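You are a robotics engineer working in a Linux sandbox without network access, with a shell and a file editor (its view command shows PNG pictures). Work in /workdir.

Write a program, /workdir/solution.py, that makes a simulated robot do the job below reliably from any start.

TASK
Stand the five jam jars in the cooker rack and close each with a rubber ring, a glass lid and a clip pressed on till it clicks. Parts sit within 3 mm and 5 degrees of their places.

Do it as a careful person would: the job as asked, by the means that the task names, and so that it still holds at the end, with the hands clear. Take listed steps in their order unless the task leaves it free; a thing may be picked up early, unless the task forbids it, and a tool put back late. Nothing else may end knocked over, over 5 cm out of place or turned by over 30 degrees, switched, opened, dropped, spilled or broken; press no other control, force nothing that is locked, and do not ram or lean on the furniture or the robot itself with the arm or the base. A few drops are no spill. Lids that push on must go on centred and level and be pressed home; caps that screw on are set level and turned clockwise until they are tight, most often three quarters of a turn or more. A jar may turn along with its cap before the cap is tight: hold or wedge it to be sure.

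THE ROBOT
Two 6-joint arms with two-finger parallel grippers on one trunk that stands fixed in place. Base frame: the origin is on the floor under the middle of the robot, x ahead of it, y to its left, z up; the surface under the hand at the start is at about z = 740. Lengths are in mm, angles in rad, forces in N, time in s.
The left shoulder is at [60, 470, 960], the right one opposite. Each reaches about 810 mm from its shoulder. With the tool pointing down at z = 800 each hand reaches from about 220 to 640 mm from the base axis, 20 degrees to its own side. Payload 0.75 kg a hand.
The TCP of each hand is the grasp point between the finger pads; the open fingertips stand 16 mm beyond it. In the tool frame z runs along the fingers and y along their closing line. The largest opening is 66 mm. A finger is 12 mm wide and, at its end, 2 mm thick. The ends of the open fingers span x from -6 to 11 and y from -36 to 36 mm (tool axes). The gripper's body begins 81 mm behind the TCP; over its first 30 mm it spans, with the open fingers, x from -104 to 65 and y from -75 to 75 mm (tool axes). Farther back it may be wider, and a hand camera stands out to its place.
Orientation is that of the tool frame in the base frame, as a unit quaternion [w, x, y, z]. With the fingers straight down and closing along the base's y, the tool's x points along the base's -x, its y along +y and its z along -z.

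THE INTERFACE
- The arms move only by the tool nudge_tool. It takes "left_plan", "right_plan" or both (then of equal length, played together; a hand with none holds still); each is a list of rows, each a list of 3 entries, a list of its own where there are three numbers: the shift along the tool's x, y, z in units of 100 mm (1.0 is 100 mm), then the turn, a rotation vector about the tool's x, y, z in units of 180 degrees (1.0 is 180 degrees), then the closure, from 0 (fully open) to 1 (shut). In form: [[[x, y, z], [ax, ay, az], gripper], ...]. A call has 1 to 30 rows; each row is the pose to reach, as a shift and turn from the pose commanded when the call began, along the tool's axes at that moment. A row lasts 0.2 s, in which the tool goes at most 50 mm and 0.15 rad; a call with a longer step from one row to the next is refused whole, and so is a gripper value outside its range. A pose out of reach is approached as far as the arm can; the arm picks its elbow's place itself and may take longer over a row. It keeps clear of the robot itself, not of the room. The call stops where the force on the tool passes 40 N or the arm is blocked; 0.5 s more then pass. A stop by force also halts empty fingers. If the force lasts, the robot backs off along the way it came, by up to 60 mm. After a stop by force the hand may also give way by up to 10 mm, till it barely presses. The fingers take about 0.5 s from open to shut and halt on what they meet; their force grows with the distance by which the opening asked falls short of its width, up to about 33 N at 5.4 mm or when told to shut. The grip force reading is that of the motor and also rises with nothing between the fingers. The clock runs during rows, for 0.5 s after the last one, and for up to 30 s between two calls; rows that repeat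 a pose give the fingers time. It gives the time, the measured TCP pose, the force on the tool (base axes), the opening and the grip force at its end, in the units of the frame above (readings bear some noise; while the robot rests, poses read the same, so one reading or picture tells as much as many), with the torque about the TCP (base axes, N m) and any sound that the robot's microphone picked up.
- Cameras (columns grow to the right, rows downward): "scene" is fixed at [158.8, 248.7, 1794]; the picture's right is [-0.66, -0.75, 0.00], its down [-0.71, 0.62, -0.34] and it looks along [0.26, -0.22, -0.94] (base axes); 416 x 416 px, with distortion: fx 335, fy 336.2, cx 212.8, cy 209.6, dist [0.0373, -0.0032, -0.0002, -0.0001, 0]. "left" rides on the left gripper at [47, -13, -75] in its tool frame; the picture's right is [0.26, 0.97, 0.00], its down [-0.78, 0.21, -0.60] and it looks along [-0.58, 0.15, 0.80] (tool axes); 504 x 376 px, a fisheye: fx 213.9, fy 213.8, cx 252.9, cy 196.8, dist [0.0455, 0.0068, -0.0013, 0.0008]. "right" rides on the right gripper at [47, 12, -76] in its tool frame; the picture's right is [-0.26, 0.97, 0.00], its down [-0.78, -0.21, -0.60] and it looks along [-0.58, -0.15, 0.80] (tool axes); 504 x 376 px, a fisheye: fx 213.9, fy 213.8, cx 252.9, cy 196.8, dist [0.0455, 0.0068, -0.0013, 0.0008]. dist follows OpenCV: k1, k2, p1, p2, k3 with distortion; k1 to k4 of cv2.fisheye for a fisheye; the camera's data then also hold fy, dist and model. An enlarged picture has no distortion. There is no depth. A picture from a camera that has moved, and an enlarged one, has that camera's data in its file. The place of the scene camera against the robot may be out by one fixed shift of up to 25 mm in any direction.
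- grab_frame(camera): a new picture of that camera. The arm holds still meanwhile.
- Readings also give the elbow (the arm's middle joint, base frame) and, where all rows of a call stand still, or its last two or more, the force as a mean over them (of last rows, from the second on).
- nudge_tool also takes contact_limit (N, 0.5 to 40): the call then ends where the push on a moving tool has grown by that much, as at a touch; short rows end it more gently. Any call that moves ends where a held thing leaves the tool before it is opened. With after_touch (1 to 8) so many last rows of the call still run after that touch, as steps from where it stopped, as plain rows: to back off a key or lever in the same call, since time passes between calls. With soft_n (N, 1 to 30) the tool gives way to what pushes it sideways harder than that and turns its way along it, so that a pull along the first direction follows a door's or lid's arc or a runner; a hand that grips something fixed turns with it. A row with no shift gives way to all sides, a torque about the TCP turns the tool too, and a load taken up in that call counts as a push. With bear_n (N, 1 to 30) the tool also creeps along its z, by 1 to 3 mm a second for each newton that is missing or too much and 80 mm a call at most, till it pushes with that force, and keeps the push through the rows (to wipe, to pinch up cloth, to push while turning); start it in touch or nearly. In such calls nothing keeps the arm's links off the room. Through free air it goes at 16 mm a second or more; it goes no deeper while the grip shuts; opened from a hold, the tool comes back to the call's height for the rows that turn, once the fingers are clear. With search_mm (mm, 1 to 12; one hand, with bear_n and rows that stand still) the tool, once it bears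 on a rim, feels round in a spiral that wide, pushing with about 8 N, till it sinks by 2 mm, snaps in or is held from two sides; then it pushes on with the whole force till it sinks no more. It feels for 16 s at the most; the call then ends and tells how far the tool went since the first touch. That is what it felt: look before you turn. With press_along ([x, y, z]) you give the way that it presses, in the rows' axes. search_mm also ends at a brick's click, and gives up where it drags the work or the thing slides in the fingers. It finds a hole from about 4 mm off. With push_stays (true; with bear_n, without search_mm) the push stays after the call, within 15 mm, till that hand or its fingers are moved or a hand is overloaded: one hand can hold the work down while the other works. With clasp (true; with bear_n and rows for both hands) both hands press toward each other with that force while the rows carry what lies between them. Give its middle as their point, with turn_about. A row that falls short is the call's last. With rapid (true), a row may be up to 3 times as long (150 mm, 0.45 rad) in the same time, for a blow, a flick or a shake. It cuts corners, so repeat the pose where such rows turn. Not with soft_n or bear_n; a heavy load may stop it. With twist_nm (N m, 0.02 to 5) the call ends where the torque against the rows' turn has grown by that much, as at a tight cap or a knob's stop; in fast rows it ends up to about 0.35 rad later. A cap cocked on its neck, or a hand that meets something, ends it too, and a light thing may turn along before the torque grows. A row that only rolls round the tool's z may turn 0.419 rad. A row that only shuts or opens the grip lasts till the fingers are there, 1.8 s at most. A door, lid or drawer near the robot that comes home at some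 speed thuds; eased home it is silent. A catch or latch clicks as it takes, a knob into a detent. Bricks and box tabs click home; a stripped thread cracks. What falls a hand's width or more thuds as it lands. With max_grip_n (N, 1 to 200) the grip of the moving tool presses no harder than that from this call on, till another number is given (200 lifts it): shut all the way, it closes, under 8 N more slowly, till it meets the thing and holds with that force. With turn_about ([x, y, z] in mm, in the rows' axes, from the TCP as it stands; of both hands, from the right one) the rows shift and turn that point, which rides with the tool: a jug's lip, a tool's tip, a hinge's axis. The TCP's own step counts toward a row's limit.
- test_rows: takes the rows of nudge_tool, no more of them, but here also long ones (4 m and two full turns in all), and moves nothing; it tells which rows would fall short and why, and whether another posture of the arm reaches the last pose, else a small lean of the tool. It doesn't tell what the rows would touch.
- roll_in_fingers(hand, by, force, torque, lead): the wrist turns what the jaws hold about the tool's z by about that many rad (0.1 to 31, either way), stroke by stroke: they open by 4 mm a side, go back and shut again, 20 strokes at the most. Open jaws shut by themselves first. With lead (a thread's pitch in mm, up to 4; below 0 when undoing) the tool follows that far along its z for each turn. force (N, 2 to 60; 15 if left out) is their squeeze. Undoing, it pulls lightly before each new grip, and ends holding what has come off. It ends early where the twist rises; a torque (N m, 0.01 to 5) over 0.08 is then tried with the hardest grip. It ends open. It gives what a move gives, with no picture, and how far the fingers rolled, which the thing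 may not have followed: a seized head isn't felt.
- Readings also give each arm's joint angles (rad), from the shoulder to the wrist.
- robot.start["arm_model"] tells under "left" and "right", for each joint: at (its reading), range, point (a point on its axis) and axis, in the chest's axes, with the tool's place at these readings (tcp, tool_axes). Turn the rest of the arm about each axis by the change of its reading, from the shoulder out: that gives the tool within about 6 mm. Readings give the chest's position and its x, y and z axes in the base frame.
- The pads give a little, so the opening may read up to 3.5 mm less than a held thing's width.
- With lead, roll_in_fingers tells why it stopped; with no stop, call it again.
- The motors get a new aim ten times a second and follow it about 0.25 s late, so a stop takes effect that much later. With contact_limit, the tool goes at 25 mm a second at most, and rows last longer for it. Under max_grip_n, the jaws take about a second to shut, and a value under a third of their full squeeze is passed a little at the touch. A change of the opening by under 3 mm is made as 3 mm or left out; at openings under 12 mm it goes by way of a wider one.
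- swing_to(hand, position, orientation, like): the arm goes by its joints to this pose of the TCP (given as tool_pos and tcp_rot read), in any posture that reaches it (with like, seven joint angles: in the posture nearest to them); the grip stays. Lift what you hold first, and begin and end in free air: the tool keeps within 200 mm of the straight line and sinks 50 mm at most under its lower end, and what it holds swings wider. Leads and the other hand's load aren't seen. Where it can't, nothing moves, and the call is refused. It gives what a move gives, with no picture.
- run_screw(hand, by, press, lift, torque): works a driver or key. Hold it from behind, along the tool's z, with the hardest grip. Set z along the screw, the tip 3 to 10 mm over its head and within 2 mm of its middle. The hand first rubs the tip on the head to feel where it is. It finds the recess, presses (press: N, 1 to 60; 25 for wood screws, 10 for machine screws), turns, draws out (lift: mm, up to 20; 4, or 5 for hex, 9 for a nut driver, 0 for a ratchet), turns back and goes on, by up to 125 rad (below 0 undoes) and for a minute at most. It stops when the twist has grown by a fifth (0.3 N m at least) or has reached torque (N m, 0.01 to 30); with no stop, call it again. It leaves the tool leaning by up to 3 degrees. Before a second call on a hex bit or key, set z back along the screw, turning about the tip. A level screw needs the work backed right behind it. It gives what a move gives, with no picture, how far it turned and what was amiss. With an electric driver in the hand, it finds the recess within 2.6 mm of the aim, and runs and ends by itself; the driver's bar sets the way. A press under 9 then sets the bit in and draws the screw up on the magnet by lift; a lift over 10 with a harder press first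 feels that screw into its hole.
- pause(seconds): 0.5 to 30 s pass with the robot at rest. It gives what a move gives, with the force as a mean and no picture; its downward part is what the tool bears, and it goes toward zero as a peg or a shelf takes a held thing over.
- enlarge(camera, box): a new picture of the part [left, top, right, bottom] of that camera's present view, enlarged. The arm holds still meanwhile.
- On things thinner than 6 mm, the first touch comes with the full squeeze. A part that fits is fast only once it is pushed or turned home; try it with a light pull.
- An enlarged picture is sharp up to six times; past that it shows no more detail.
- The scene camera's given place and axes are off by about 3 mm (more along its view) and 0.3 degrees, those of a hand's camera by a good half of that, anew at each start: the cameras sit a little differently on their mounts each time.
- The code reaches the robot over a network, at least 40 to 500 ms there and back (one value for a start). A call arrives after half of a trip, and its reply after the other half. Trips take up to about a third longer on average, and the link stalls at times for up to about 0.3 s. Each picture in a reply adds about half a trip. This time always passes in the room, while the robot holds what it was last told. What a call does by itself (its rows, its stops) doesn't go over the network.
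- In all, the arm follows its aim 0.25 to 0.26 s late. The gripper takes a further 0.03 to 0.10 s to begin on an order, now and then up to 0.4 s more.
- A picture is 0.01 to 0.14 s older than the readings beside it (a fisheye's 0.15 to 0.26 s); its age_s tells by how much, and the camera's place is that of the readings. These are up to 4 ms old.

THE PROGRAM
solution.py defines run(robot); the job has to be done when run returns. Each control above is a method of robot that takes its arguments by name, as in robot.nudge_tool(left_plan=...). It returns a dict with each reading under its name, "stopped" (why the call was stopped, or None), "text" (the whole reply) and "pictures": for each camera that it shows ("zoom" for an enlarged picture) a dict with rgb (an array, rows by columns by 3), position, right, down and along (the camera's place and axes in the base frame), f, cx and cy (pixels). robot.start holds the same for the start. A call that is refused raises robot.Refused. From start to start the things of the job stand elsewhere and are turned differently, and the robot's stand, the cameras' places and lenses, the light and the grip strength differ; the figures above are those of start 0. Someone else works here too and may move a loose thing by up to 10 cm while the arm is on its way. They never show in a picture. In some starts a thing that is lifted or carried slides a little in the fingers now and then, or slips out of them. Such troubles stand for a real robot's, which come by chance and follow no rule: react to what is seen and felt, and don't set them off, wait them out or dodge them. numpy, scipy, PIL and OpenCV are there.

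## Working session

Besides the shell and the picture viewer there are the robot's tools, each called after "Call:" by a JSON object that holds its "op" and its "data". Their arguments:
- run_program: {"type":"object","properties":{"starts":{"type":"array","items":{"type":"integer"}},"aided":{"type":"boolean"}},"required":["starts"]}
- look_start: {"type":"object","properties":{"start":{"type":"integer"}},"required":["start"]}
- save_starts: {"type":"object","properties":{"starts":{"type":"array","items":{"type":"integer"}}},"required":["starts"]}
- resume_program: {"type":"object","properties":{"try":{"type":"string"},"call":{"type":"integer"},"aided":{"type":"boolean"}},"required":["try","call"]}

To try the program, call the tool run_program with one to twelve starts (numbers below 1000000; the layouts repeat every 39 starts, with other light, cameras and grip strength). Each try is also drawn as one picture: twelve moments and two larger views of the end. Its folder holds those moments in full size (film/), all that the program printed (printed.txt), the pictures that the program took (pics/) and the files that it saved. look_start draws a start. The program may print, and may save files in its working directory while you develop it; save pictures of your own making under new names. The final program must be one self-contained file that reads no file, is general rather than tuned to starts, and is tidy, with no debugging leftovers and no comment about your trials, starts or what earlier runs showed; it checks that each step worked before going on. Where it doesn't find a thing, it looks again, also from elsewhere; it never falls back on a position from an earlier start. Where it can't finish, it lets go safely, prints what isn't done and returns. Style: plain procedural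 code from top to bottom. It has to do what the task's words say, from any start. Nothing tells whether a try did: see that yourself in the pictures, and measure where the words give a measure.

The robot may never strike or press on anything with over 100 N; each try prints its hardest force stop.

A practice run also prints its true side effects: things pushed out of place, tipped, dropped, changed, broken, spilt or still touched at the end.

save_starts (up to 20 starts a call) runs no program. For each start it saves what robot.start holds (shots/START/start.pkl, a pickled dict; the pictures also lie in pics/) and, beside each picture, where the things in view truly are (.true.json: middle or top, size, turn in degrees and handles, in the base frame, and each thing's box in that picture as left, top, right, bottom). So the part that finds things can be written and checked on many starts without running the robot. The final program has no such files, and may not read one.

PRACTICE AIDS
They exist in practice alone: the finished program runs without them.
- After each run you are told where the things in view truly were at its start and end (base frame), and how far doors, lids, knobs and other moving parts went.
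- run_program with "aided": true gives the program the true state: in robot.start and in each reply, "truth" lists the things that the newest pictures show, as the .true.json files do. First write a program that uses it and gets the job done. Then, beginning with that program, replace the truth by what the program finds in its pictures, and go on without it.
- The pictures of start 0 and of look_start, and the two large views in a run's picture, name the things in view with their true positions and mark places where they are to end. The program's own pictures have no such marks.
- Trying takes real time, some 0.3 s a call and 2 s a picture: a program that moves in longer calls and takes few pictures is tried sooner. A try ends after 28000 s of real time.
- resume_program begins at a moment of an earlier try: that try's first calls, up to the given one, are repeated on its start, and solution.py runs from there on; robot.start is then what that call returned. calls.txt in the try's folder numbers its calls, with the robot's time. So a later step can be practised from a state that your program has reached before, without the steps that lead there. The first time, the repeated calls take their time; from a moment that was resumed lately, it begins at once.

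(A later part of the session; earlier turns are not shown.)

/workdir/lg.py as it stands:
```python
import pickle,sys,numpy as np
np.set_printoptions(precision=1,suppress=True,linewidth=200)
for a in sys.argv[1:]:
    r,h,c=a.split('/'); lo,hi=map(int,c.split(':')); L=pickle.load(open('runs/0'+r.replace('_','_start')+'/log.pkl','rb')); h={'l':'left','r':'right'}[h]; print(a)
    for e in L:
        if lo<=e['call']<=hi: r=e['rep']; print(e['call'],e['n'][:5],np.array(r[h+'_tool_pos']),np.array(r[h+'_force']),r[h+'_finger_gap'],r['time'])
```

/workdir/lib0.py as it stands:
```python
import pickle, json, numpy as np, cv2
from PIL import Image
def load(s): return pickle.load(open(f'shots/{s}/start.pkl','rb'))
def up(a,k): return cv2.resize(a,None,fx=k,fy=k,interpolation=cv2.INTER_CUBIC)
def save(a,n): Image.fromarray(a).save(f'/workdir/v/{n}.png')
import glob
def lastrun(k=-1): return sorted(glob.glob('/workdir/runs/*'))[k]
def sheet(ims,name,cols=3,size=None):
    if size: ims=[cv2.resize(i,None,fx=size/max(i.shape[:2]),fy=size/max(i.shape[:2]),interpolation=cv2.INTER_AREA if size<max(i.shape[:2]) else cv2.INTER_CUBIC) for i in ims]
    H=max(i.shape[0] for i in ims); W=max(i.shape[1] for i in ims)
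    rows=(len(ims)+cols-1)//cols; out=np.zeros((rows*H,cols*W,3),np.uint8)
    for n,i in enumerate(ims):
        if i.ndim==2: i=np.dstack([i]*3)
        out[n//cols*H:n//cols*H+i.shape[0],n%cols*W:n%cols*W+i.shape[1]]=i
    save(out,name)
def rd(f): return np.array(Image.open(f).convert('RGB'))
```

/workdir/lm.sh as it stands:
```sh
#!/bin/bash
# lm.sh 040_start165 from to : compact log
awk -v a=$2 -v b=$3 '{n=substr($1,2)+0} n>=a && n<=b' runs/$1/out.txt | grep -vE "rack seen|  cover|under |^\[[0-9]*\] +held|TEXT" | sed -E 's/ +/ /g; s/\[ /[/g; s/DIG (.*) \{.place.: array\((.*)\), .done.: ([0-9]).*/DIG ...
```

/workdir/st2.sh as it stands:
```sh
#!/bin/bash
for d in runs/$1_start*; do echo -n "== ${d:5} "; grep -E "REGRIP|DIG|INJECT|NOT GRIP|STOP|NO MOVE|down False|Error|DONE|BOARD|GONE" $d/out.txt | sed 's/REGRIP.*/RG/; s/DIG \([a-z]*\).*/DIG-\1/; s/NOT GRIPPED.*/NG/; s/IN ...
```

```bash
cd /workdir && ./st2.sh 045; ./lm.sh 045_start276 200 700 150 | head -120
```

```text
== 045_start276 288:I 634:I 921:DIG-ring 1327:RG 1330:RG 1423:RG 1426:RG     if NCALL[0]>CAP[0]: raise RuntimeError('cap') RuntimeError: cap 1701:DONE [2, 2, 2, 1, 1] 

== 045_start278 256:SLIP 309:SLIP 418:I 443:DIG-ring 480:DIG-ring 502:DIG-ring 525:DIG-ring 550:DIG-ring 568:SLIP 635:DF 645:DF 656:DF 692:DF 703:DF 715:DF 752:DF 762:DF 772:DF 809:DF 819:DF 830:DF 858:SLIP 888:DF 900:DF 911:DF 939:SLIP 969:DF 979:DF 989:DF 1072:SLIP 1165:SLIP 1223:I 1484:DONE [2, 2, 2, 2, 2] 

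== 045_start281 293:I 326:I 599:DONE [2, 2, 2, 2, 2] 

== 045_start284 387:I 424:I 455:NG 494:NG 570:DIG-ring 804:DONE [2, 2, 2, 2, 2] 

== 045_start285 291:I 325:NG 355:DF 387:I 423:I 488:SLIP 562:DIG-ring 589:DIG-ring 630:SLIP 648:NG 698:SLIP 786:NG 815:NG 833:BOARD MOVED 1031:NG 1049:NM-ring 1074:NM-ring 1099:NM-ring 1111:NM-ring 1123:NM-ring 1148:NM-ring 1175:DONE [2, 1, 2, 1, 2] 

== 045_start286 351:I 374:DIG-ring 418:I 483:I 575:NG 635:SLIP 683:DONE [2, 2, 2, 2, 2] 

== 045_start288 289:I 316:I 348:I 496:NG 564:DONE [2, 2, 2, 2, 2] 

== 045_start289 306:DF 336:I 355:DIG-ring 447:I 477:I 525:DF 538:DF 690:DONE [2, 2, 2, 2, 2] 

== 045_start290 289:I 348:I 378:I 560:DONE [2, 2, 2, 2, 2] 

== 045_start291 152:SLIP 507:NM-jar 785:I 816:I 877:I 909:RG 912:RG 915:NG 1028:NM-jar 1049:NM-jar 1074:DONE [2, 2, 0, 2, 2] 

[211] down True miss [-0.2 -0.4 1.2] F [1.8 0.3 4.1] 55.0
[214] sight jar 0.84 [-0.1 -0.6 -0. ] deg [0. 0. 0.]
[214] MOVE jar left 20 66 0.23 [307.4 272.1 740. ] -> [466.7 82.5 748. ] seat
[219] sight jar 0.84 [0.6 -0.5 0.1] deg [0. 0. 0.]
[225] grip jar 55.0 miss [0.4 0.2 -0.8] F [0.5 -0.8 4.2] 55.0
[236] down True miss [0.6 -1. 1.5] F [0.2 -0.2 3.8] 55.0
[239] sight jar 0.76 [1.2 -1.3 -0. ] deg [0. 0. 0.]
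[239] MOVE jar left 53 66 3.37 [769.4 417.6 740. ] -> [491.3 168.4 748. ] seat
[244] sight jar 0.74 [0. -0.6 -0.1] deg [0. 0. 0.]
[250] grip jar 54.8 miss [1.2 -1.7 0.7] F [-4.9 -0.4 1.8] 54.8
[252] SWING REFUSED [0.4 0.4 1.8 -1.6 -0.5 1.2]
[253] SWING REFUSED [0.4 0.4 1.8 -1.6 -0.5 1.2]
[266] down True miss [0.5 -0.7 1.3] F [-4.3 2.2 1.7] 54.8
[269] sight jar 0.85 [1. -2.7 -0.7] deg [0. 0. 0.]
[269] MOVE ring right 32 32 4.31 [547.8 -280.5 760. ] -> [469. 80.8 808. ] seat
[276] sight ring 1.03 [0.9 1.4 0.6] deg [0. 0. 0.]
[284] grip ring 12.4 miss [-0.1 -0.3 -0.9] F [-3.2 -1.7 1.5] 12.85
[288] INJECT swing [515.9 -193.7 895.2]
[290] PUT FAILED 0.0
[295] stray 0.53 [560.4 -195.1 757.9]
[301] sight ring 0.99 [-0.5 0.4 1. ] deg [0. 0. 0.]
[304] stray 0.47 [566.6 -197. 745.7]
[310] sight ring 1.0 [-6.7 0.6 13.1] deg [0. 0. 0.]
[315] stray 0.0 None
[320] stray 0.1 [476.1 109.4 792.1]
[323] stray 0.19 [628.3 -165.9 643.8]
[326] stray 0.53 [559.5 -195.3 758.3]
[332] sight ring 0.99 [-0.7 -0.5 2.5] deg [0. 0. 0.]
[335] stray 0.51 [558.3 -196.4 764.2]
[341] sight ring 1.0 [0.9 0.3 -4. ] deg [0. 0. 0.]
[346] stray 0.0 None
[349] stray 0.0 None
[354] stray 0.26 [773.7 -137. 733.1]
[357] stray 0.23 [511.3 -256.2 836.1]
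[360] stray 0.43 [555.4 -216.3 790.2]
[366] sight ring 0.98 [3.7 20.2 -30. ] deg [0. 0. 0.]
[369] stray 0.12 [635.1 -345.9 748.9]
[374] stray 0.0 None
[377] stray 0.0 None
[380] stray 0.0 None
[383] stray 0.25 [796.3 14.9 795.8]
[386] stray 0.0 None
[389] stray 0.0 None
[392] stray 0.0 None
[395] stray 0.0 None
[398] stray 0.0 None
[401] stray 0.0 None
[406] stray 0.13 [448.2 -180.2 823.8]
[409] stray 0.55 [559.6 -196.7 760.8]
[415] sight ring 1.01 [-1. 0.5 -0.6] deg [0. 0. 0.]
[418] stray 0.48 [560. -196.3 760.9]
[424] sight ring 0.99 [-0.1 1. -1.2] deg [0. 0. 0.]
[429] stray 0.25 [778.2 -10.7 762.5]
[432] stray 0.0 None
[435] stray 0.0 None
[440] stray 0.32 [756.9 -164.4 722.4]
[443] stray 0.34 [570.6 -190.9 740.9]
[449] sight ring 0.86 [-12. -5.2 20.8] deg [0. 0. 0.]
[452] stray 0.0 None
[455] stray 0.0 None
[458] stray 0.0 None
[461] stray 0.16 [596.7 -343. 743.6]
[466] stray 0.0 None
[469] stray 0.0 None
[472] stray 0.0 None
[475] stray 0.0 None
[478] stray 0.0 None
[481] stray 0.0 None
[484] stray 0.0 None
[487] stray 0.0 None
[490] stray 0.0 None
[493] stray 0.0 None
[498] stray 0.53 [555.2 -196.3 769. ]
[504] sight ring 1.0 [3.8 0. -8.7] deg [0. 0. 0.]
[507] stray 0.56 [558.5 -196.4 763.2]
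[513] sight ring 0.98 [0.4 0.3 -3.4] deg [0. 0. 0.]
[516] stray 0.56 [553. -199.8 772.8]
[522] sight ring 0.98 [7.4 4.6 -12. ] deg [0. 0. 0.]
[527] stray 0.0 None
[530] stray 0.0 None
[533] stray 0.24 [747.2 11.9 813.3]
[536] stray 0.0 None
[541] stray 0.0 None
[544] stray 0.41 [561.1 -196. 757.3]
[550] sight ring 0.88 [-2. -0.6 3.1] deg [0. 0. 0.]
[553] stray 0.0 None
[556] stray 0.0 None
[561] stray 0.0 None
[564] stray 0.0 None
[567] stray 0.0 None
[570] stray 0.0 None
[575] stray 0.0 None
[578] stray 0.1 [623.7 -363.8 772.8]
[583] stray 0.0 None
[586] stray 0.0 None
[589] stray 0.0 None
[589] MOVE ring right 32 32 4.64 [627. -150.4 760. ] -> [469. 80.8 808. ] seat
[595] sight ring 1.02 [-0.1 0. -0.2] deg [0. 0. 0.]
[602] grip ring 12.4 miss [1.6 0.2 0.4] F [-3.5 -2. 1.2] 13.49
[613] down True miss [-0.4 0.5 0.8] F [-0.2 0.4 2. ] 12.4
[617] sight ring 1.05 [-0.5 -0.2 -0. ] deg [0. 0. 0.]
[617] MOVE ring left 20 32 0.49 [467.9 80.8 808. ] -> [581.3 170.2 808. ] seat
[624] sight ring 1.03 [0.4 -0.3 0.2] deg [0. 0. 0.]
[630] grip ring 12.1 miss [-0. -0.2 -0.4] F [1.5 -3. 4.7] 12.81
[634] INJECT swing [535.7 164.8 900. ]
[636] PUT FAILED 0.0
[641] stray 0.92 [537.4 120.4 743.5]
[647] sight ring 1.02 [-1.1 0.1 0.3] deg [0. 0. 0.]
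[650] stray 0.0 None
[653] stray 0.0 None
[656] stray 0.0 None
[659] stray 0.13 [482.6 134.2 847.6]
[662] stray 0.0 None
[665] stray 0.0 None
[668] stray 0.0 None
[671] stray 0.0 None
[674] stray 0.0 None
[677] stray 0.24 [798.2 13.1 791.4]
[682] stray 0.11 [476.2 108.5 778.4]
[685] stray 0.14 [592.3 -168.2 772.7]
```

```bash
cd /workdir && ./lm.sh 045_start276 900 1710 150 | grep -v "stray 0.[0-2]" | head -120; echo; ./lm.sh 045_start291 130 200 150
```

```text
[900] sight ring 0.86 [-4. 1.8 2.2] deg [0. 0. 0.]
[903] stray 0.57 [553. -199.9 772.9]
[909] sight ring 1.0 [5.6 3.5 -12.2] deg [0. 0. 0.]
[921] DIG ring [536.2 120.4 743.8] stack [490.4, 166.7, 748. ] done 1
[921] MOVE jar left 20 66 3.43 [490.4 166.7 748. ] -> [610. 340. 740.] relay
[927] sight jar 0.83 [1.3 0. -0.2] deg [0. 0. 0.]
[933] grip jar 55.0 miss [1.1 -0.5 1.5] F [1.5 -2.1 5.6] 55.0
[947] sight jar 0.78 [1.1 0.5 -0.5] deg [0. 0. 0.]
[947] MOVE ring left 20 17 11.02 [536.2 120.4 743.8] -> [570. 520. 746.] relay
[952] sight ring 1.02 [-1.3 0.1 3.6] deg [0. 0. 0.]
[995] stray 0.54 [558.8 -196.1 762.5]
[1001] sight ring 0.99 [-0.3 0.1 -2. ] deg [0. 0. 0.]
[1004] stray 0.53 [559.8 -195.6 761.1]
[1010] sight ring 1.01 [0.7 0.3 -1.8] deg [0. 0. 0.]
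[1035] stray 0.45 [555.5 -216.3 789.8]
[1041] sight ring 0.98 [2.9 19.9 -26.5] deg [0. 0. 0.]
[1084] stray 0.55 [559. -196.4 762.4]
[1090] sight ring 1.0 [-0.4 0.1 -2.2] deg [0. 0. 0.]
[1093] stray 0.3 [776.3 -197.8 737. ]
[1109] stray 0.33 [565.9 -195.5 745.7]
[1115] sight ring 0.9 [-7.3 -1. 15.5] deg [0. 0. 0.]
[1118] stray 0.48 [560.7 -195.4 758.5]
[1124] sight ring 1.0 [-1.3 0.1 1.6] deg [0. 0. 0.]
[1173] stray 0.54 [553.4 -196. 771.4]
[1179] sight ring 1.0 [5.4 -0. -11.1] deg [0. 0. 0.]
[1182] stray 0.57 [558.2 -196.1 764.2]
[1188] sight ring 0.98 [0.7 -0.1 -3.8] deg [0. 0. 0.]
[1204] stray 0.39 [560.4 -196.6 760.5]
[1210] sight ring 0.86 [-1.1 0.1 -1.5] deg [0. 0. 0.]
[1213] stray 0.57 [552.8 -199.7 773.1]
[1219] sight ring 1.01 [5.2 3.5 -11.2] deg [0. 0. 0.]
[1231] MOVE ring left 20 17 9.49 [534.9 120.6 747.3] -> [570. 520. 746.] relay
[1237] sight ring 1.02 [-0.2 -0.1 0.1] deg [0. 0. 0.]
[1243] grip ring 4.4 miss [0.8 -1.8 2.8] F [-4.3 2.6 4.2] 4.4
[1258] sight ring 1.01 [-0.2 1.2 -6.6] deg [0. 0. 0.]
[1258] MOVE jar left 20 66 0.21 [611.1 340.5 739.5] -> [490.4 166.7 748. ] seat
[1263] sight jar 0.73 [-0.2 0.1 0.2] deg [0. 0. -60.]
[1269] grip jar 55.0 miss [-0.2 0.2 -2.2] F [1.5 -0.5 3. ] 55.0
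[1283] down True miss [1.5 -0.6 1.6] F [1.6 -1.3 4.9] 55.0
[1286] sight jar 0.84 [2.1 -0.3 0.1] deg [0. 0. 0.]
[1286] MOVE ring left 20 32 5.39 [569.8 521.2 739.4] -> [581.3 170.2 808. ] seat
[1291] sight ring 1.01 [0.5 -0.3 -0.2] deg [0. 0. 0.]
[1298] grip ring 12.4 miss [1.2 -1.8 1.2] F [-1.4 -0.8 5.5] 12.4
[1309] down True miss [-1.1 -0.2 -0.3] F [-3.1 2.7 0.5] 12.4
[1313] sight ring 1.02 [-0.5 -0.4 -0.1] deg [0. 0. 0.]
[1313] MOVE ring right 32 32 6.54 [627.1 -322.7 760. ] -> [469. 80.8 808. ] seat
[1320] sight ring 1.02 [-0. -0.5 0.6] deg [0. 0. 0.]
[1327] REGRIP 11.0 [-1.3 -0.4 -2.2]
[1330] REGRIP 10.7 [-0.8 0.1 -3.6]
[1333] grip ring 10.7 miss [0.7 -0.7 -3.5] F [-2.8 -1.2 4.1] 13.13
[1344] down True miss [1.1 0. 1.5] F [-0.1 -0.4 2.6] 10.6
[1348] sight ring 1.05 [0.1 -0.4 0.3] deg [0. 0. 0.]
[1348] MOVE ring left 32 32 1.81 [468.3 81.7 808.3] -> [610.5 87.9 808. ] seat
[1355] sight ring 1.02 [0.1 -0.1 -0.2] deg [0. 0. 0.]
[1362] grip ring 11.9 miss [-0.3 -0.5 0.6] F [-0.6 0.3 1.9] 12.67
[1373] down True miss [-0.3 -0.1 -0.4] F [0.6 0. 0.9] 11.9
[1377] sight ring 1.02 [-0.5 0.3 -0.1] deg [0. 0. 0.]
[1377] MOVE ring right 32 32 5.07 [626.2 -236.3 760. ] -> [469. 80.8 808. ] seat
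[1384] sight ring 1.03 [1.6 2.6 0.6] deg [0. 0. 0.]
[1392] grip ring 12.4 miss [1.1 0.1 0.5] F [-2. -1. 1.] 13.19
[1403] down True miss [-0.6 -0.2 0.7] F [-2. -2.8 2.4] 12.4
[1407] sight ring 1.03 [-0.5 -0.6 0.1] deg [0. 0. 0.]
[1407] MOVE ring left 20 32 0.26 [468.7 83.6 808.1] -> [493.4 168.6 808. ] seat
[1414] sight ring 1.02 [0.5 0.2 -0.2] deg [0. 0. 0.]
[1423] REGRIP 10.6 [-3.1 -1.5 -3.2]
[1426] REGRIP 10.9 [-3. -1.3 -3.9]
[1429] grip ring 10.8 miss [-2.7 -1.9 -4.2] F [-3.9 5.3 0.7] 11.56
[1440] down True miss [0.1 -0.3 -0.2] F [0.8 -1. 2.5] 10.8
[1444] sight ring 1.02 [0.2 0.4 -0. ] deg [0. 0. 0.]
[1444] MOVE ring right 32 32 2.46 [548. -194.2 760. ] -> [542. 31. 808.] seat
[1451] sight ring 0.94 [10.2 0.7 3.5] deg [2.3 7.1 0. ]
[1455] stray 0.4 [546.6 -191.1 764. ]
[1461] sight ring 0.89 [-1.1 -0.4 0.3] deg [0. 0. 0.]
[1471] stray 0.41 [548.6 -195.1 758.1]
[1477] sight ring 0.87 [-0. 4.3 -0.1] deg [0. 0. 0.]
[1480] stray 0.52 [545.9 -191.5 762.8]
[1486] sight ring 0.91 [1.9 1. -2.4] deg [0. 0. 0.]
[1492] stray 0.42 [544.9 -220. 788.4]
[1498] sight ring 0.87 [3.3 25.8 -24.6] deg [0. 0. 0.]
[1503] stray 0.3 [467.7 181.6 710.2]
[1534] stray 0.3 [805.7 11. 787.1]
[1563] stray 0.5 [542.3 -188.5 775.6]
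[1569] sight ring 0.89 [5.4 -2.1 -15.5] deg [0. 0. 0.]
[1575] stray 0.37 [545.8 -192.6 765. ]
[1581] sight ring 0.91 [1.7 0. -0.8] deg [0. 0. 0.]
[1646] stray 0.51 [541.7 -189.4 769.8]
[1652] sight ring 0.92 [2.4 -1.4 -1.5] deg [0. 0. 0.]
[1655] stray 0.49 [545.4 -188.2 772.5]
[1661] sight ring 0.87 [3.3 -1.9 -11.6] deg [0. 0. 0.]
[1667] stray 0.5 [543.8 -194. 766.4]
[1673] sight ring 0.92 [1.7 2.1 -0.4] deg [0. 0. 0.]
[1701] Traceback (most recent call last):
[1701] kept end
[1701] real 2587.25 cpu 562.02
[1701] DONE [2, 2, 2, 1, 1]

[138] missing [0, 0, 0, 0] {'centre': array([489.3, 0.3, 748. ]), 'yaw': np.float64(-1.4311699866353502)}
[138] kept state
[138] MOVE jar right 20 66 0.45 [304.3 106. 740. ] -> [522.7 -68. 748. ] seat
[142] sight jar 0.92 [-0.1 -0. 0.3] deg [0. 0. 0.]
[150] grip jar 54.7 miss [0.3 0.8 -0.8] F [-0.5 -1.3 2.6] 54.7
[152] STOP stopped in row 5 (right hand): the held thing left the tool; the commanded pose is now the measured one
[152] PUT FAILED 0.0
[161] upset jar 0.0 [3.9 0.6 1.4] deg [2.5 4.7 -0.1]
[161] sight jar 0.0 [3.4 0.2 1. ] deg [0. 0. 0.]
[161] upset jar 0.0 [-5.6 2. -5.4] deg [-2.9 -9.5 0.2]
[161] sight jar 0.0 [8.2 1.4 4.3] deg [10.3 11.7 0. ]
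[161] upset jar 0.0 [-4.1 6.4 -1. ] deg [-4.2 -1.8 -0.1]
[161] sight jar 0.0 [-3.9 6.5 -1.2] deg [-4. -2. -0.1]
[161] upset jar 0.0 [8.1 0.1 1.7] deg [2.6 11.7 0.2]
[161] sight jar 0.0 [9. -2.1 2.5] deg [-1.9 12.8 0.2]
[161] upset jar 0.0 [-0.6 -5.7 3.9] deg [4.1 -4.9 -0.1]
[161] sight jar 0.0 [2.1 -4.5 3.2] deg [0. 0. 0.]
```

```bash
cd /workdir && ./lm.sh 045_start278 540 1100 160 | grep -v "stray 0.[0-2]" | head -120; grep "rack seen" runs/045_start278/out.txt | head -30
```

```text
[550] sight jar 0.74 [0.7 -1.2 0.4] deg [0. 0. 0.]
[550] DIG ring [532.2 -112.5 757.7] stack [424.6, -2.3, 748. ] done 1
[550] MOVE jar left 20 66 3.22 [424.6 -2.3 748. ] -> [550. 280. 740.] relay
[555] sight jar 0.85 [0.4 0.3 -0.1] deg [0. 0. 0.]
[562] grip jar 54.8 miss [0.4 -0.1 0.2] F [-1.1 1.6 3.1] 54.8
[568] STOP stopped in row 1 (left hand): the held thing left the tool; the commanded pose is now the measured one
[568] PUT FAILED 0.0
[580] upset jar 0.75 [10.3 24.2 22.7] deg [82.4 51.5 -91.6]
[585] MOVE jar left 50 66 2.12 [543.7 276.4 762.7] -> [450. 360. 740.] relay
[591] upset jar 0.83 [-0.1 0.4 0.5] deg [-0.1 0. -0. ]
[597] grip jar 51.6 miss [-0.1 1.5 -0.6] F [-3. 2.2 1.5] 12.69
[599] SWING REFUSED [0.3 0.2 2.5 -0.1 -0.7 -0.5]
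[600] SWING REFUSED [0.3 0.2 2.5 -0.1 -0.7 -0.5]
[611] sight jar 0.78 [2.6 4.1 1.1] deg [0. 0. -30.]
[611] MOVE jar right 20 66 0.08 [330.3 79.4 740.2] -> [503.2 -121.5 748. ] seat
[618] sight jar 0.81 [-0.2 -0.1 0.2] deg [0. 0. 0.]
[625] grip jar 54.8 miss [-0.3 0.5 -0. ] F [-0.3 -0.2 3.6] 54.8
[635] down False miss [2.2 2.5 18.9] F [-3.5 -2.1 9.8] 54.8
[645] down False miss [1.5 1.5 19. ] F [-7.8 -5.8 11.6] 54.8
[656] down False miss [2.6 1.9 18.9] F [-3.1 -2.7 10.6] 54.8
[657] PUT FAILED 54.8
[668] sight jar 0.83 [-0.8 -0.5 -0.3] deg [0. 0. 0.]
[672] MOVE jar right 20 66 0.08 [329.3 78.8 740.1] -> [503.2 -121.5 748. ] seat
[676] sight jar 0.84 [0. 0.1 0.2] deg [0. 0. 0.]
[682] grip jar 54.9 miss [-0.5 0.3 0.5] F [-0.2 -0.3 3.9] 54.9
[692] down False miss [2.7 2.1 19.2] F [-2.8 -3.2 11. ] 54.9
[703] down False miss [2.3 2.3 19. ] F [-3.1 -2.4 10.9] 54.9
[715] down False miss [2.8 2.6 19. ] F [-2.6 -2.7 10.8] 54.9
[716] PUT FAILED 54.9
[727] sight jar 0.83 [0.4 0.2 -0.1] deg [0. 0. 45.]
[731] MOVE jar right 20 66 0.3 [329.7 79.2 740.2] -> [508.8 -117.9 748. ] seat
[735] sight jar 0.84 [0.1 0. 0.1] deg [0. 0. 0.]
[741] grip jar 54.7 miss [0. 0.1 1. ] F [-0.5 -0.9 3.1] 54.7
[752] down False miss [2.6 1.7 18.9] F [-3.5 -2.9 10.1] 54.7
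[762] down False miss [2.2 2. 18.5] F [-3.2 -2. 9.8] 54.7
[772] down False miss [2.1 1.7 18.6] F [-2.9 -2.7 11.9] 54.7
[773] PUT FAILED 54.7
[784] sight jar 0.82 [1.9 0.5 -0.1] deg [0. 0. 0.]
[788] MOVE jar right 32 66 0.59 [610. -160.7 739.6] -> [512.8 -115.2 748. ] seat
[792] sight jar 0.85 [0.2 0.3 -0. ] deg [0. 0. -45.]
[798] grip jar 54.7 miss [-0.4 0. 0.5] F [-1.3 -0.6 3.6] 54.7
[809] down False miss [3.2 2.4 18.6] F [-3.2 -2.3 9.1] 54.7
[819] down False miss [2.3 1.6 18.3] F [-3.3 -1.3 7.8] 54.7
[830] down False miss [3.1 1.3 17.8] F [-1.8 -1.8 9.7] 54.7
[831] PUT FAILED 54.7
[842] sight jar 0.81 [0.4 -0.4 0.1] deg [0. 0. 0.]
[846] MOVE jar right 20 66 0.4 [610.5 -160.8 739.6] -> [516.9 -113.4 748. ] seat
[850] sight jar 0.83 [0.4 0.3 0.3] deg [0. 0. 0.]
[857] grip jar 54.9 miss [-0.4 0.8 0. ] F [1.4 0.8 3.6] 54.9
[858] STOP stopped in row 5 (right hand): the held thing left the tool; the commanded pose is now the measured one
[858] PUT FAILED 0.0
[864] sight jar 0.85 [-9.3 -7.5 -0.6] deg [0. 0. 0.]
[867] MOVE jar right 20 66 0.22 [607.5 -162.1 739.4] -> [516.9 -113.4 748. ] seat
[871] sight jar 0.86 [0.2 -0.3 0. ] deg [0. 0. 0.]
[878] grip jar 54.7 miss [-0.3 0.1 -1.3] F [-1.2 -0.3 2.3] 54.7
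[888] down False miss [2.5 1.3 18.8] F [-5.4 -2.5 13.5] 54.8
[900] down False miss [2. 1.3 18.7] F [-4.1 -2.8 10.6] 54.7
[911] down False miss [3.5 1.1 18.8] F [-2.1 -1.7 12.2] 54.7
[912] PUT FAILED 54.7
[924] sight jar 0.82 [-0.7 0.2 -0.2] deg [0. 0. 0.]
[928] MOVE jar right 43 66 1.91 [329.8 -179.2 739.8] -> [520.9 -111.6 748. ] seat
[932] sight jar 0.84 [-0.2 0.6 0.3] deg [0. 0. -60.]
[938] grip jar 55.1 miss [-0.3 0.4 0.1] F [-1.6 -1.4 3.1] 55.1
[939] STOP stopped in row 6 (right hand): the held thing left the tool; the commanded pose is now the measured one
[939] PUT FAILED 0.0
[945] sight jar 0.91 [-5.5 -8. -0.2] deg [0. 0. 0.]
[948] MOVE jar right 20 66 0.84 [331.7 79.7 740.1] -> [520.9 -111.6 748. ] seat
[952] sight jar 0.83 [-0.1 0.4 0.2] deg [0. 0. 0.]
[958] grip jar 54.7 miss [0.8 0.7 0.7] F [-0.5 -0.8 4. ] 54.7
[969] down False miss [1.9 2.4 18.5] F [-2.6 -2. 11.5] 54.7
[979] down False miss [2.8 0.7 19. ] F [-3.6 -2.5 9.5] 54.7
[989] down False miss [2.7 1.5 18.6] F [-2. -1.5 11.2] 54.7
[990] PUT FAILED 54.7
[1001] sight jar 0.83 [0.8 -0.4 -0. ] deg [0. 0. 45.]
[1005] MOVE jar right 32 66 0.49 [607. -162.2 739.3] -> [575.6 -36.6 748. ] seat
[1009] sight jar 0.82 [-0.2 -0.2 0.3] deg [0. 0. 0.]
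[1015] grip jar 54.7 miss [0.5 0.1 -0.4] F [1. 0.7 3.1] 54.7
[1026] down True miss [0.7 1.2 1.5] F [0.5 0.4 1.2] 54.7
[1029] sight jar 0.84 [1. 0.6 -0. ] deg [0. 0. 15.]
[1029] MOVE jar right 20 66 0.07 [332.5 79.7 740.3] -> [438.7 -84.2 748. ] seat
[1034] sight jar 0.82 [-0. -0.1 0.1] deg [0. 0. 45.]
[1041] grip jar 54.7 miss [-0.1 -0. 0.8] F [-0.2 -0.9 3.3] 54.7
[1055] down True miss [0.2 1. 1.6] F [-0.3 0.2 2.7] 54.7
[1058] sight jar 0.82 [0.8 1.2 -0.1] deg [0. 0. 15.]
[1058] MOVE jar left 32 66 0.39 [590.7 198.8 740.4] -> [518.8 33.5 748. ] seat
[1065] sight jar 0.76 [0.1 0.1 0.3] deg [0. 0. -15.]
[1071] grip jar 55.1 miss [0.3 -0.2 0.4] F [-1.4 0.4 3.4] 55.1
[1072] STOP stopped in row 6 (left hand): the held thing left the tool; the commanded pose is now the measured one
[1072] PUT FAILED 0.0
[1078] sight jar 0.79 [-9.8 -4.6 -0.5] deg [0. 0. 0.]
[1083] MOVE jar left 32 66 0.4 [591. 202.3 739.5] -> [518.8 33.5 748. ] seat
[1089] sight jar 0.77 [-0.6 0.5 1. ] deg [0. 0. 0.]
[1096] grip jar 54.9 miss [0. -0.8 0.2] F [-0.2 0. 3. ] 54.9
[266] rack seen [-0.2 -0.   0. ] -0.04
[319] rack seen [-0.2  0.1  0. ] 0.0
[443] rack seen [-0.2 -0.   0. ] 0.03
[480] rack seen [-0.2 -0.1  0. ] -0.04
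[585] rack seen [-0.1 -0.1  0. ] 0.01
[672] rack seen [1.2 1.1 0. ] 0.37
[731] rack seen [4.1 3.2 0. ] 1.13
[788] rack seen [3.2 2.5 0. ] 0.67
[846] rack seen [2.8 1.3 0. ] 1.02
[867] rack seen [ 0.  -0.1  0. ] 0.06
[928] rack seen [3.1 1.5 0. ] 0.75
[948] rack seen [-0.5  0.1  0. ] -0.0
[1005] rack seen [2.6 1.8 0. ] 1.31
[1083] rack seen [ 0.1 -0.1  0. ] -0.29
[1148] rack seen [ 0.1 -0.   0. ] -0.17
[1179] rack seen [-0.1 -0.4  0. ] -0.08
[1239] rack seen [-0.1 -0.3  0. ] -0.1
```

```bash
cd /workdir && python3 lg.py 45_291/r/148:158; cat show2.py | head -30; python3 show2.py 3 500 45_291/142:170
```

```text
45_291/r/148:158
148 nudge [310.1 126.5 807.9] [-3.7 -8.9  0.8] 66.1 181.0
149 nudge [310.7 127.9 803.2] [-2.2 -4.2  1.7] 66.1 182.4
150 nudge [311.  129.4 803.1] [-1.3 -2.2  2.8] 54.7 183.9
151 nudge [309.6 126.2 829.1] [ 0.3 -2.  -4. ] 54.7 186.1
152 nudge [308.  124.2 899.6] [ 0.1 -1.9 -1.9] 0.0 187.7
153 nudge [308.  123.7 898.7] [0.5 1.  0.4] 66.1 189.4
154 swing [ 235.8 -548.  1012.3] [ 3.1 -0.2  1.3] 66.1 192.1
155 nudge [ 235.6 -548.  1012.2] [ 2.3 -0.4  2.7] 66.1 192.9
156 swing [ 235.3 -548.1 1011.8] [1.4 0.1 1.2] 66.1 195.4
157 nudge [ 235.3 -548.1 1011.8] [2.2 0.2 1.7] 66.1 196.2
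import pickle,sys
from sol import *
from lib0 import *
ims=[]; C={}
for a in sys.argv[3:]:
    r,c=a.split('/'); r='runs/0'+r.replace('_','_start')
    if r not in C: C[r]=pickle.load(open(r+'/views.pkl','rb'))
    for v in C[r]:
        if int(c.split(':')[0])<=v['call']<=int(c.split(':')[-1]):
            im=v['rgb'].copy()
            for kind,pose in v.get('fits',[]):
                for p in project(v,placed(pose,solid_outline(kind,(v["place"]-pose[0])@pose[1])[0][::3])): cv2.circle(im,tuple(np.int32(np.clip(p,-9,999).round())),1,(0,0,255),-1)
            cv2.putText(im,f"{a.split('/')[0]} {v['call']} {v['tag']}",(5,22),0,.7,(255,255,0),2); ims.append(im)
sheet(ims,'a',int(sys.argv[1]),int(sys.argv[2]))
```

View /workdir/v/a.png

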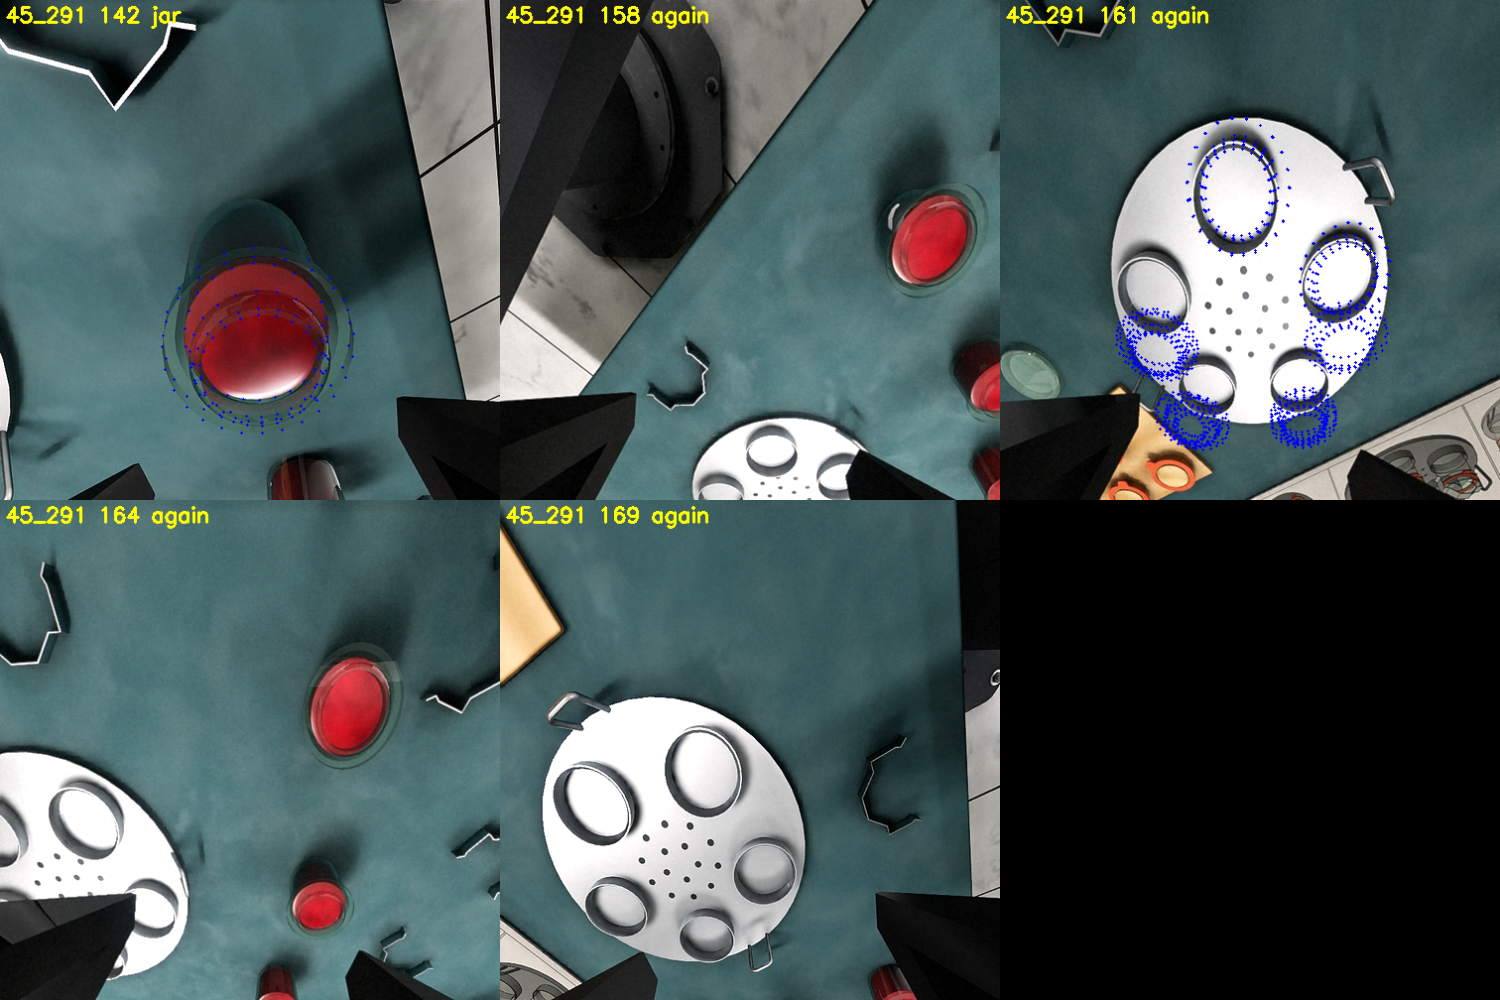

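```bash
cd /workdir && ./lm.sh 045_start278 418 550 160; ./lm.sh 045_start278 1180 1490 160 | grep -E "MOVE|grip|DIG|down"; python3 show2.py 3 500 45_278/428:443 45_278/585:585 45_278/631:633
```

```text
[418] INJECT swing [534.8 -106.5 894.4]
[420] PUT FAILED 0.0
[425] stray 0.34 [522.2 -169.5 872.3]
[434] stray 0.63 [547.9 -114.3 757.1]
[440] sight ring 0.96 [-6.2 1.4 14.3] deg [-13. 52. -0.7]
[443] DIG ring [541.7 -112.9 771.4] stack [503.2, -121.5, 748. ] done 1
[443] MOVE jar right 20 66 3.5 [503.2 -121.5 748. ] -> [330. 80. 740.] relay
[447] sight jar 0.76 [-0.2 0.2 -0.2] deg [0. 0. 0.]
[453] grip jar 54.9 miss [1.1 -0.1 1.3] F [-0.1 0. 4. ] 54.9
[467] sight jar 0.83 [0.3 -0.6 0.2] deg [0. 0. 45.]
[471] stray 0.97 [532.8 -112.1 757.6]
[477] sight ring 0.96 [-0.5 -0.4 0.1] deg [-6.5 22.3 0. ]
[480] DIG ring [532.2 -112.5 757.7] stack [559.7, -53.4, 748. ] done 1
[480] MOVE jar right 32 66 4.15 [559.7 -53.4 748. ] -> [610. -160. 740.] relay
[484] sight jar 0.8 [-0.1 0.1 0.1] deg [0. 0. 0.]
[490] grip jar 54.7 miss [0.2 0.4 0.5] F [-0.9 -0.6 2.4] 54.7
[502] sight jar 0.82 [-0. -0.7 -0.4] deg [0. 0. 0.]
[502] DIG ring [532.2 -112.5 757.7] stack [419.3, -89.3, 748. ] done 1
[502] MOVE jar right 20 66 3.44 [419.3 -89.3 748. ] -> [330. -180. 740.] relay
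[507] sight jar 0.89 [0.1 0.3 -0. ] deg [0. 0. 0.]
[513] grip jar 54.9 miss [0.5 0.8 -0.6] F [0.5 0.1 4.5] 54.9
[525] sight jar 0.78 [-0.2 0.8 -0.2] deg [0. 0. 0.]
[525] DIG ring [532.2 -112.5 757.7] stack [509.1, 21.2, 748. ] done 1
[525] MOVE jar left 32 66 4.43 [509.1 21.2 748. ] -> [590. 200. 740.] relay
[532] sight jar 0.84 [0. -0. 0.5] deg [0. 0. 0.]
[538] grip jar 55.1 miss [0.1 -0.5 1.1] F [-0. -0.5 2.5] 55.1
[550] sight jar 0.74 [0.7 -1.2 0.4] deg [0. 0. 0.]
[550] DIG ring [532.2 -112.5 757.7] stack [424.6, -2.3, 748. ] done 1
[550] MOVE jar left 20 66 3.22 [424.6 -2.3 748. ] -> [550. 280. 740.] relay
[1190] grip ring 4.7 miss [0.1 0.8 2.4] F [-2.4 -4.2 5.2] 12.38
[1206] MOVE ring right 20 32 1.55 [589.4 -444.6 760. ] -> [523.1 32.9 808. ] seat
[1219] grip ring 12.3 miss [-0.4 -1. 0.1] F [-3. -0.3 2.8] 12.65
[1239] MOVE ring right 20 32 2.03 [511. -316.1 760. ] -> [523.1 32.9 808. ] seat
[1250] grip ring 12.5 miss [-0.7 0.2 -0.4] F [-3.4 -0.7 1.4] 12.72
[1261] down True miss [1.3 0.6 2.7] F [1.8 1.1 3.9] 12.5
[1265] MOVE ring right 20 32 2.71 [589.9 -358.7 760. ] -> [574.6 -37.4 808. ] seat
[1276] grip ring 12.4 miss [1.2 0.9 1.2] F [-1. -0.4 2.2] 13.11
[1287] down True miss [0.3 0.5 0.4] F [-0.4 -0.1 2.3] 12.4
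[1291] MOVE ring right 8 32 0.51 [511.4 -401.8 760. ] -> [438.7 6.7 808. ] seat
[1302] grip ring 12.5 miss [0.2 -0.5 0.6] F [0.6 -0.1 2.7] 13.02
[1314] down True miss [1.8 1. 4.3] F [0.6 1.8 5. ] 10.8
[1318] MOVE ring right 20 32 0.2 [444.2 7.7 812.2] -> [438.7 6.7 808. ] seat
[1331] grip ring 11.7 miss [-2.1 0.2 -2.8] F [2.9 4. -0.4] 12.24
[1342] down True miss [0.6 1.2 4.4] F [-1.1 0. 3.9] 12.0
[1346] MOVE ring right 0 32 2.75 [289.3 85. 741.8] -> [439.1 -82.1 808. ] seat
[1358] grip ring 12.5 miss [0.2 -0.1 1.8] F [-3.2 -8.4 4.9] 12.5
[1370] down True miss [1.1 0.7 3.7] F [0.5 0.1 5.2] 12.5
[1374] MOVE jar left 20 66 3.33 [452.6 364.1 741.1] -> [330. 80. 740.] relay
[1387] grip jar 54.9 miss [0.7 0.6 -0.1] F [0.3 0.3 3.3] 54.9
[1399] MOVE jar right 20 66 0.1 [330.7 76.9 740.1] -> [525.1 -109.2 748. ] seat
[1412] grip jar 54.7 miss [0.4 0.3 -0.7] F [-0.1 -0.5 2.7] 54.7
[1425] down True miss [0.6 0.5 1.2] F [0.2 0. 1.4] 54.7
[1428] MOVE ring right 43 17 12.33 [596. -420.9 757.8] -> [370. -160. 746.] relay
[1440] grip ring 5.7 miss [0.6 0.3 1.6] F [-5. -1.7 4. ] 13.05
[1455] MOVE ring right 0 32 2.23 [371.9 -161.8 740.4] -> [524.2 -110.2 808. ] seat
[1466] grip ring 12.5 miss [0.4 0.8 2.5] F [-3.9 -3.2 8.9] 12.5
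[1477] down True miss [0.4 0.7 0.7] F [-0.8 0.4 0.5] 12.5
```

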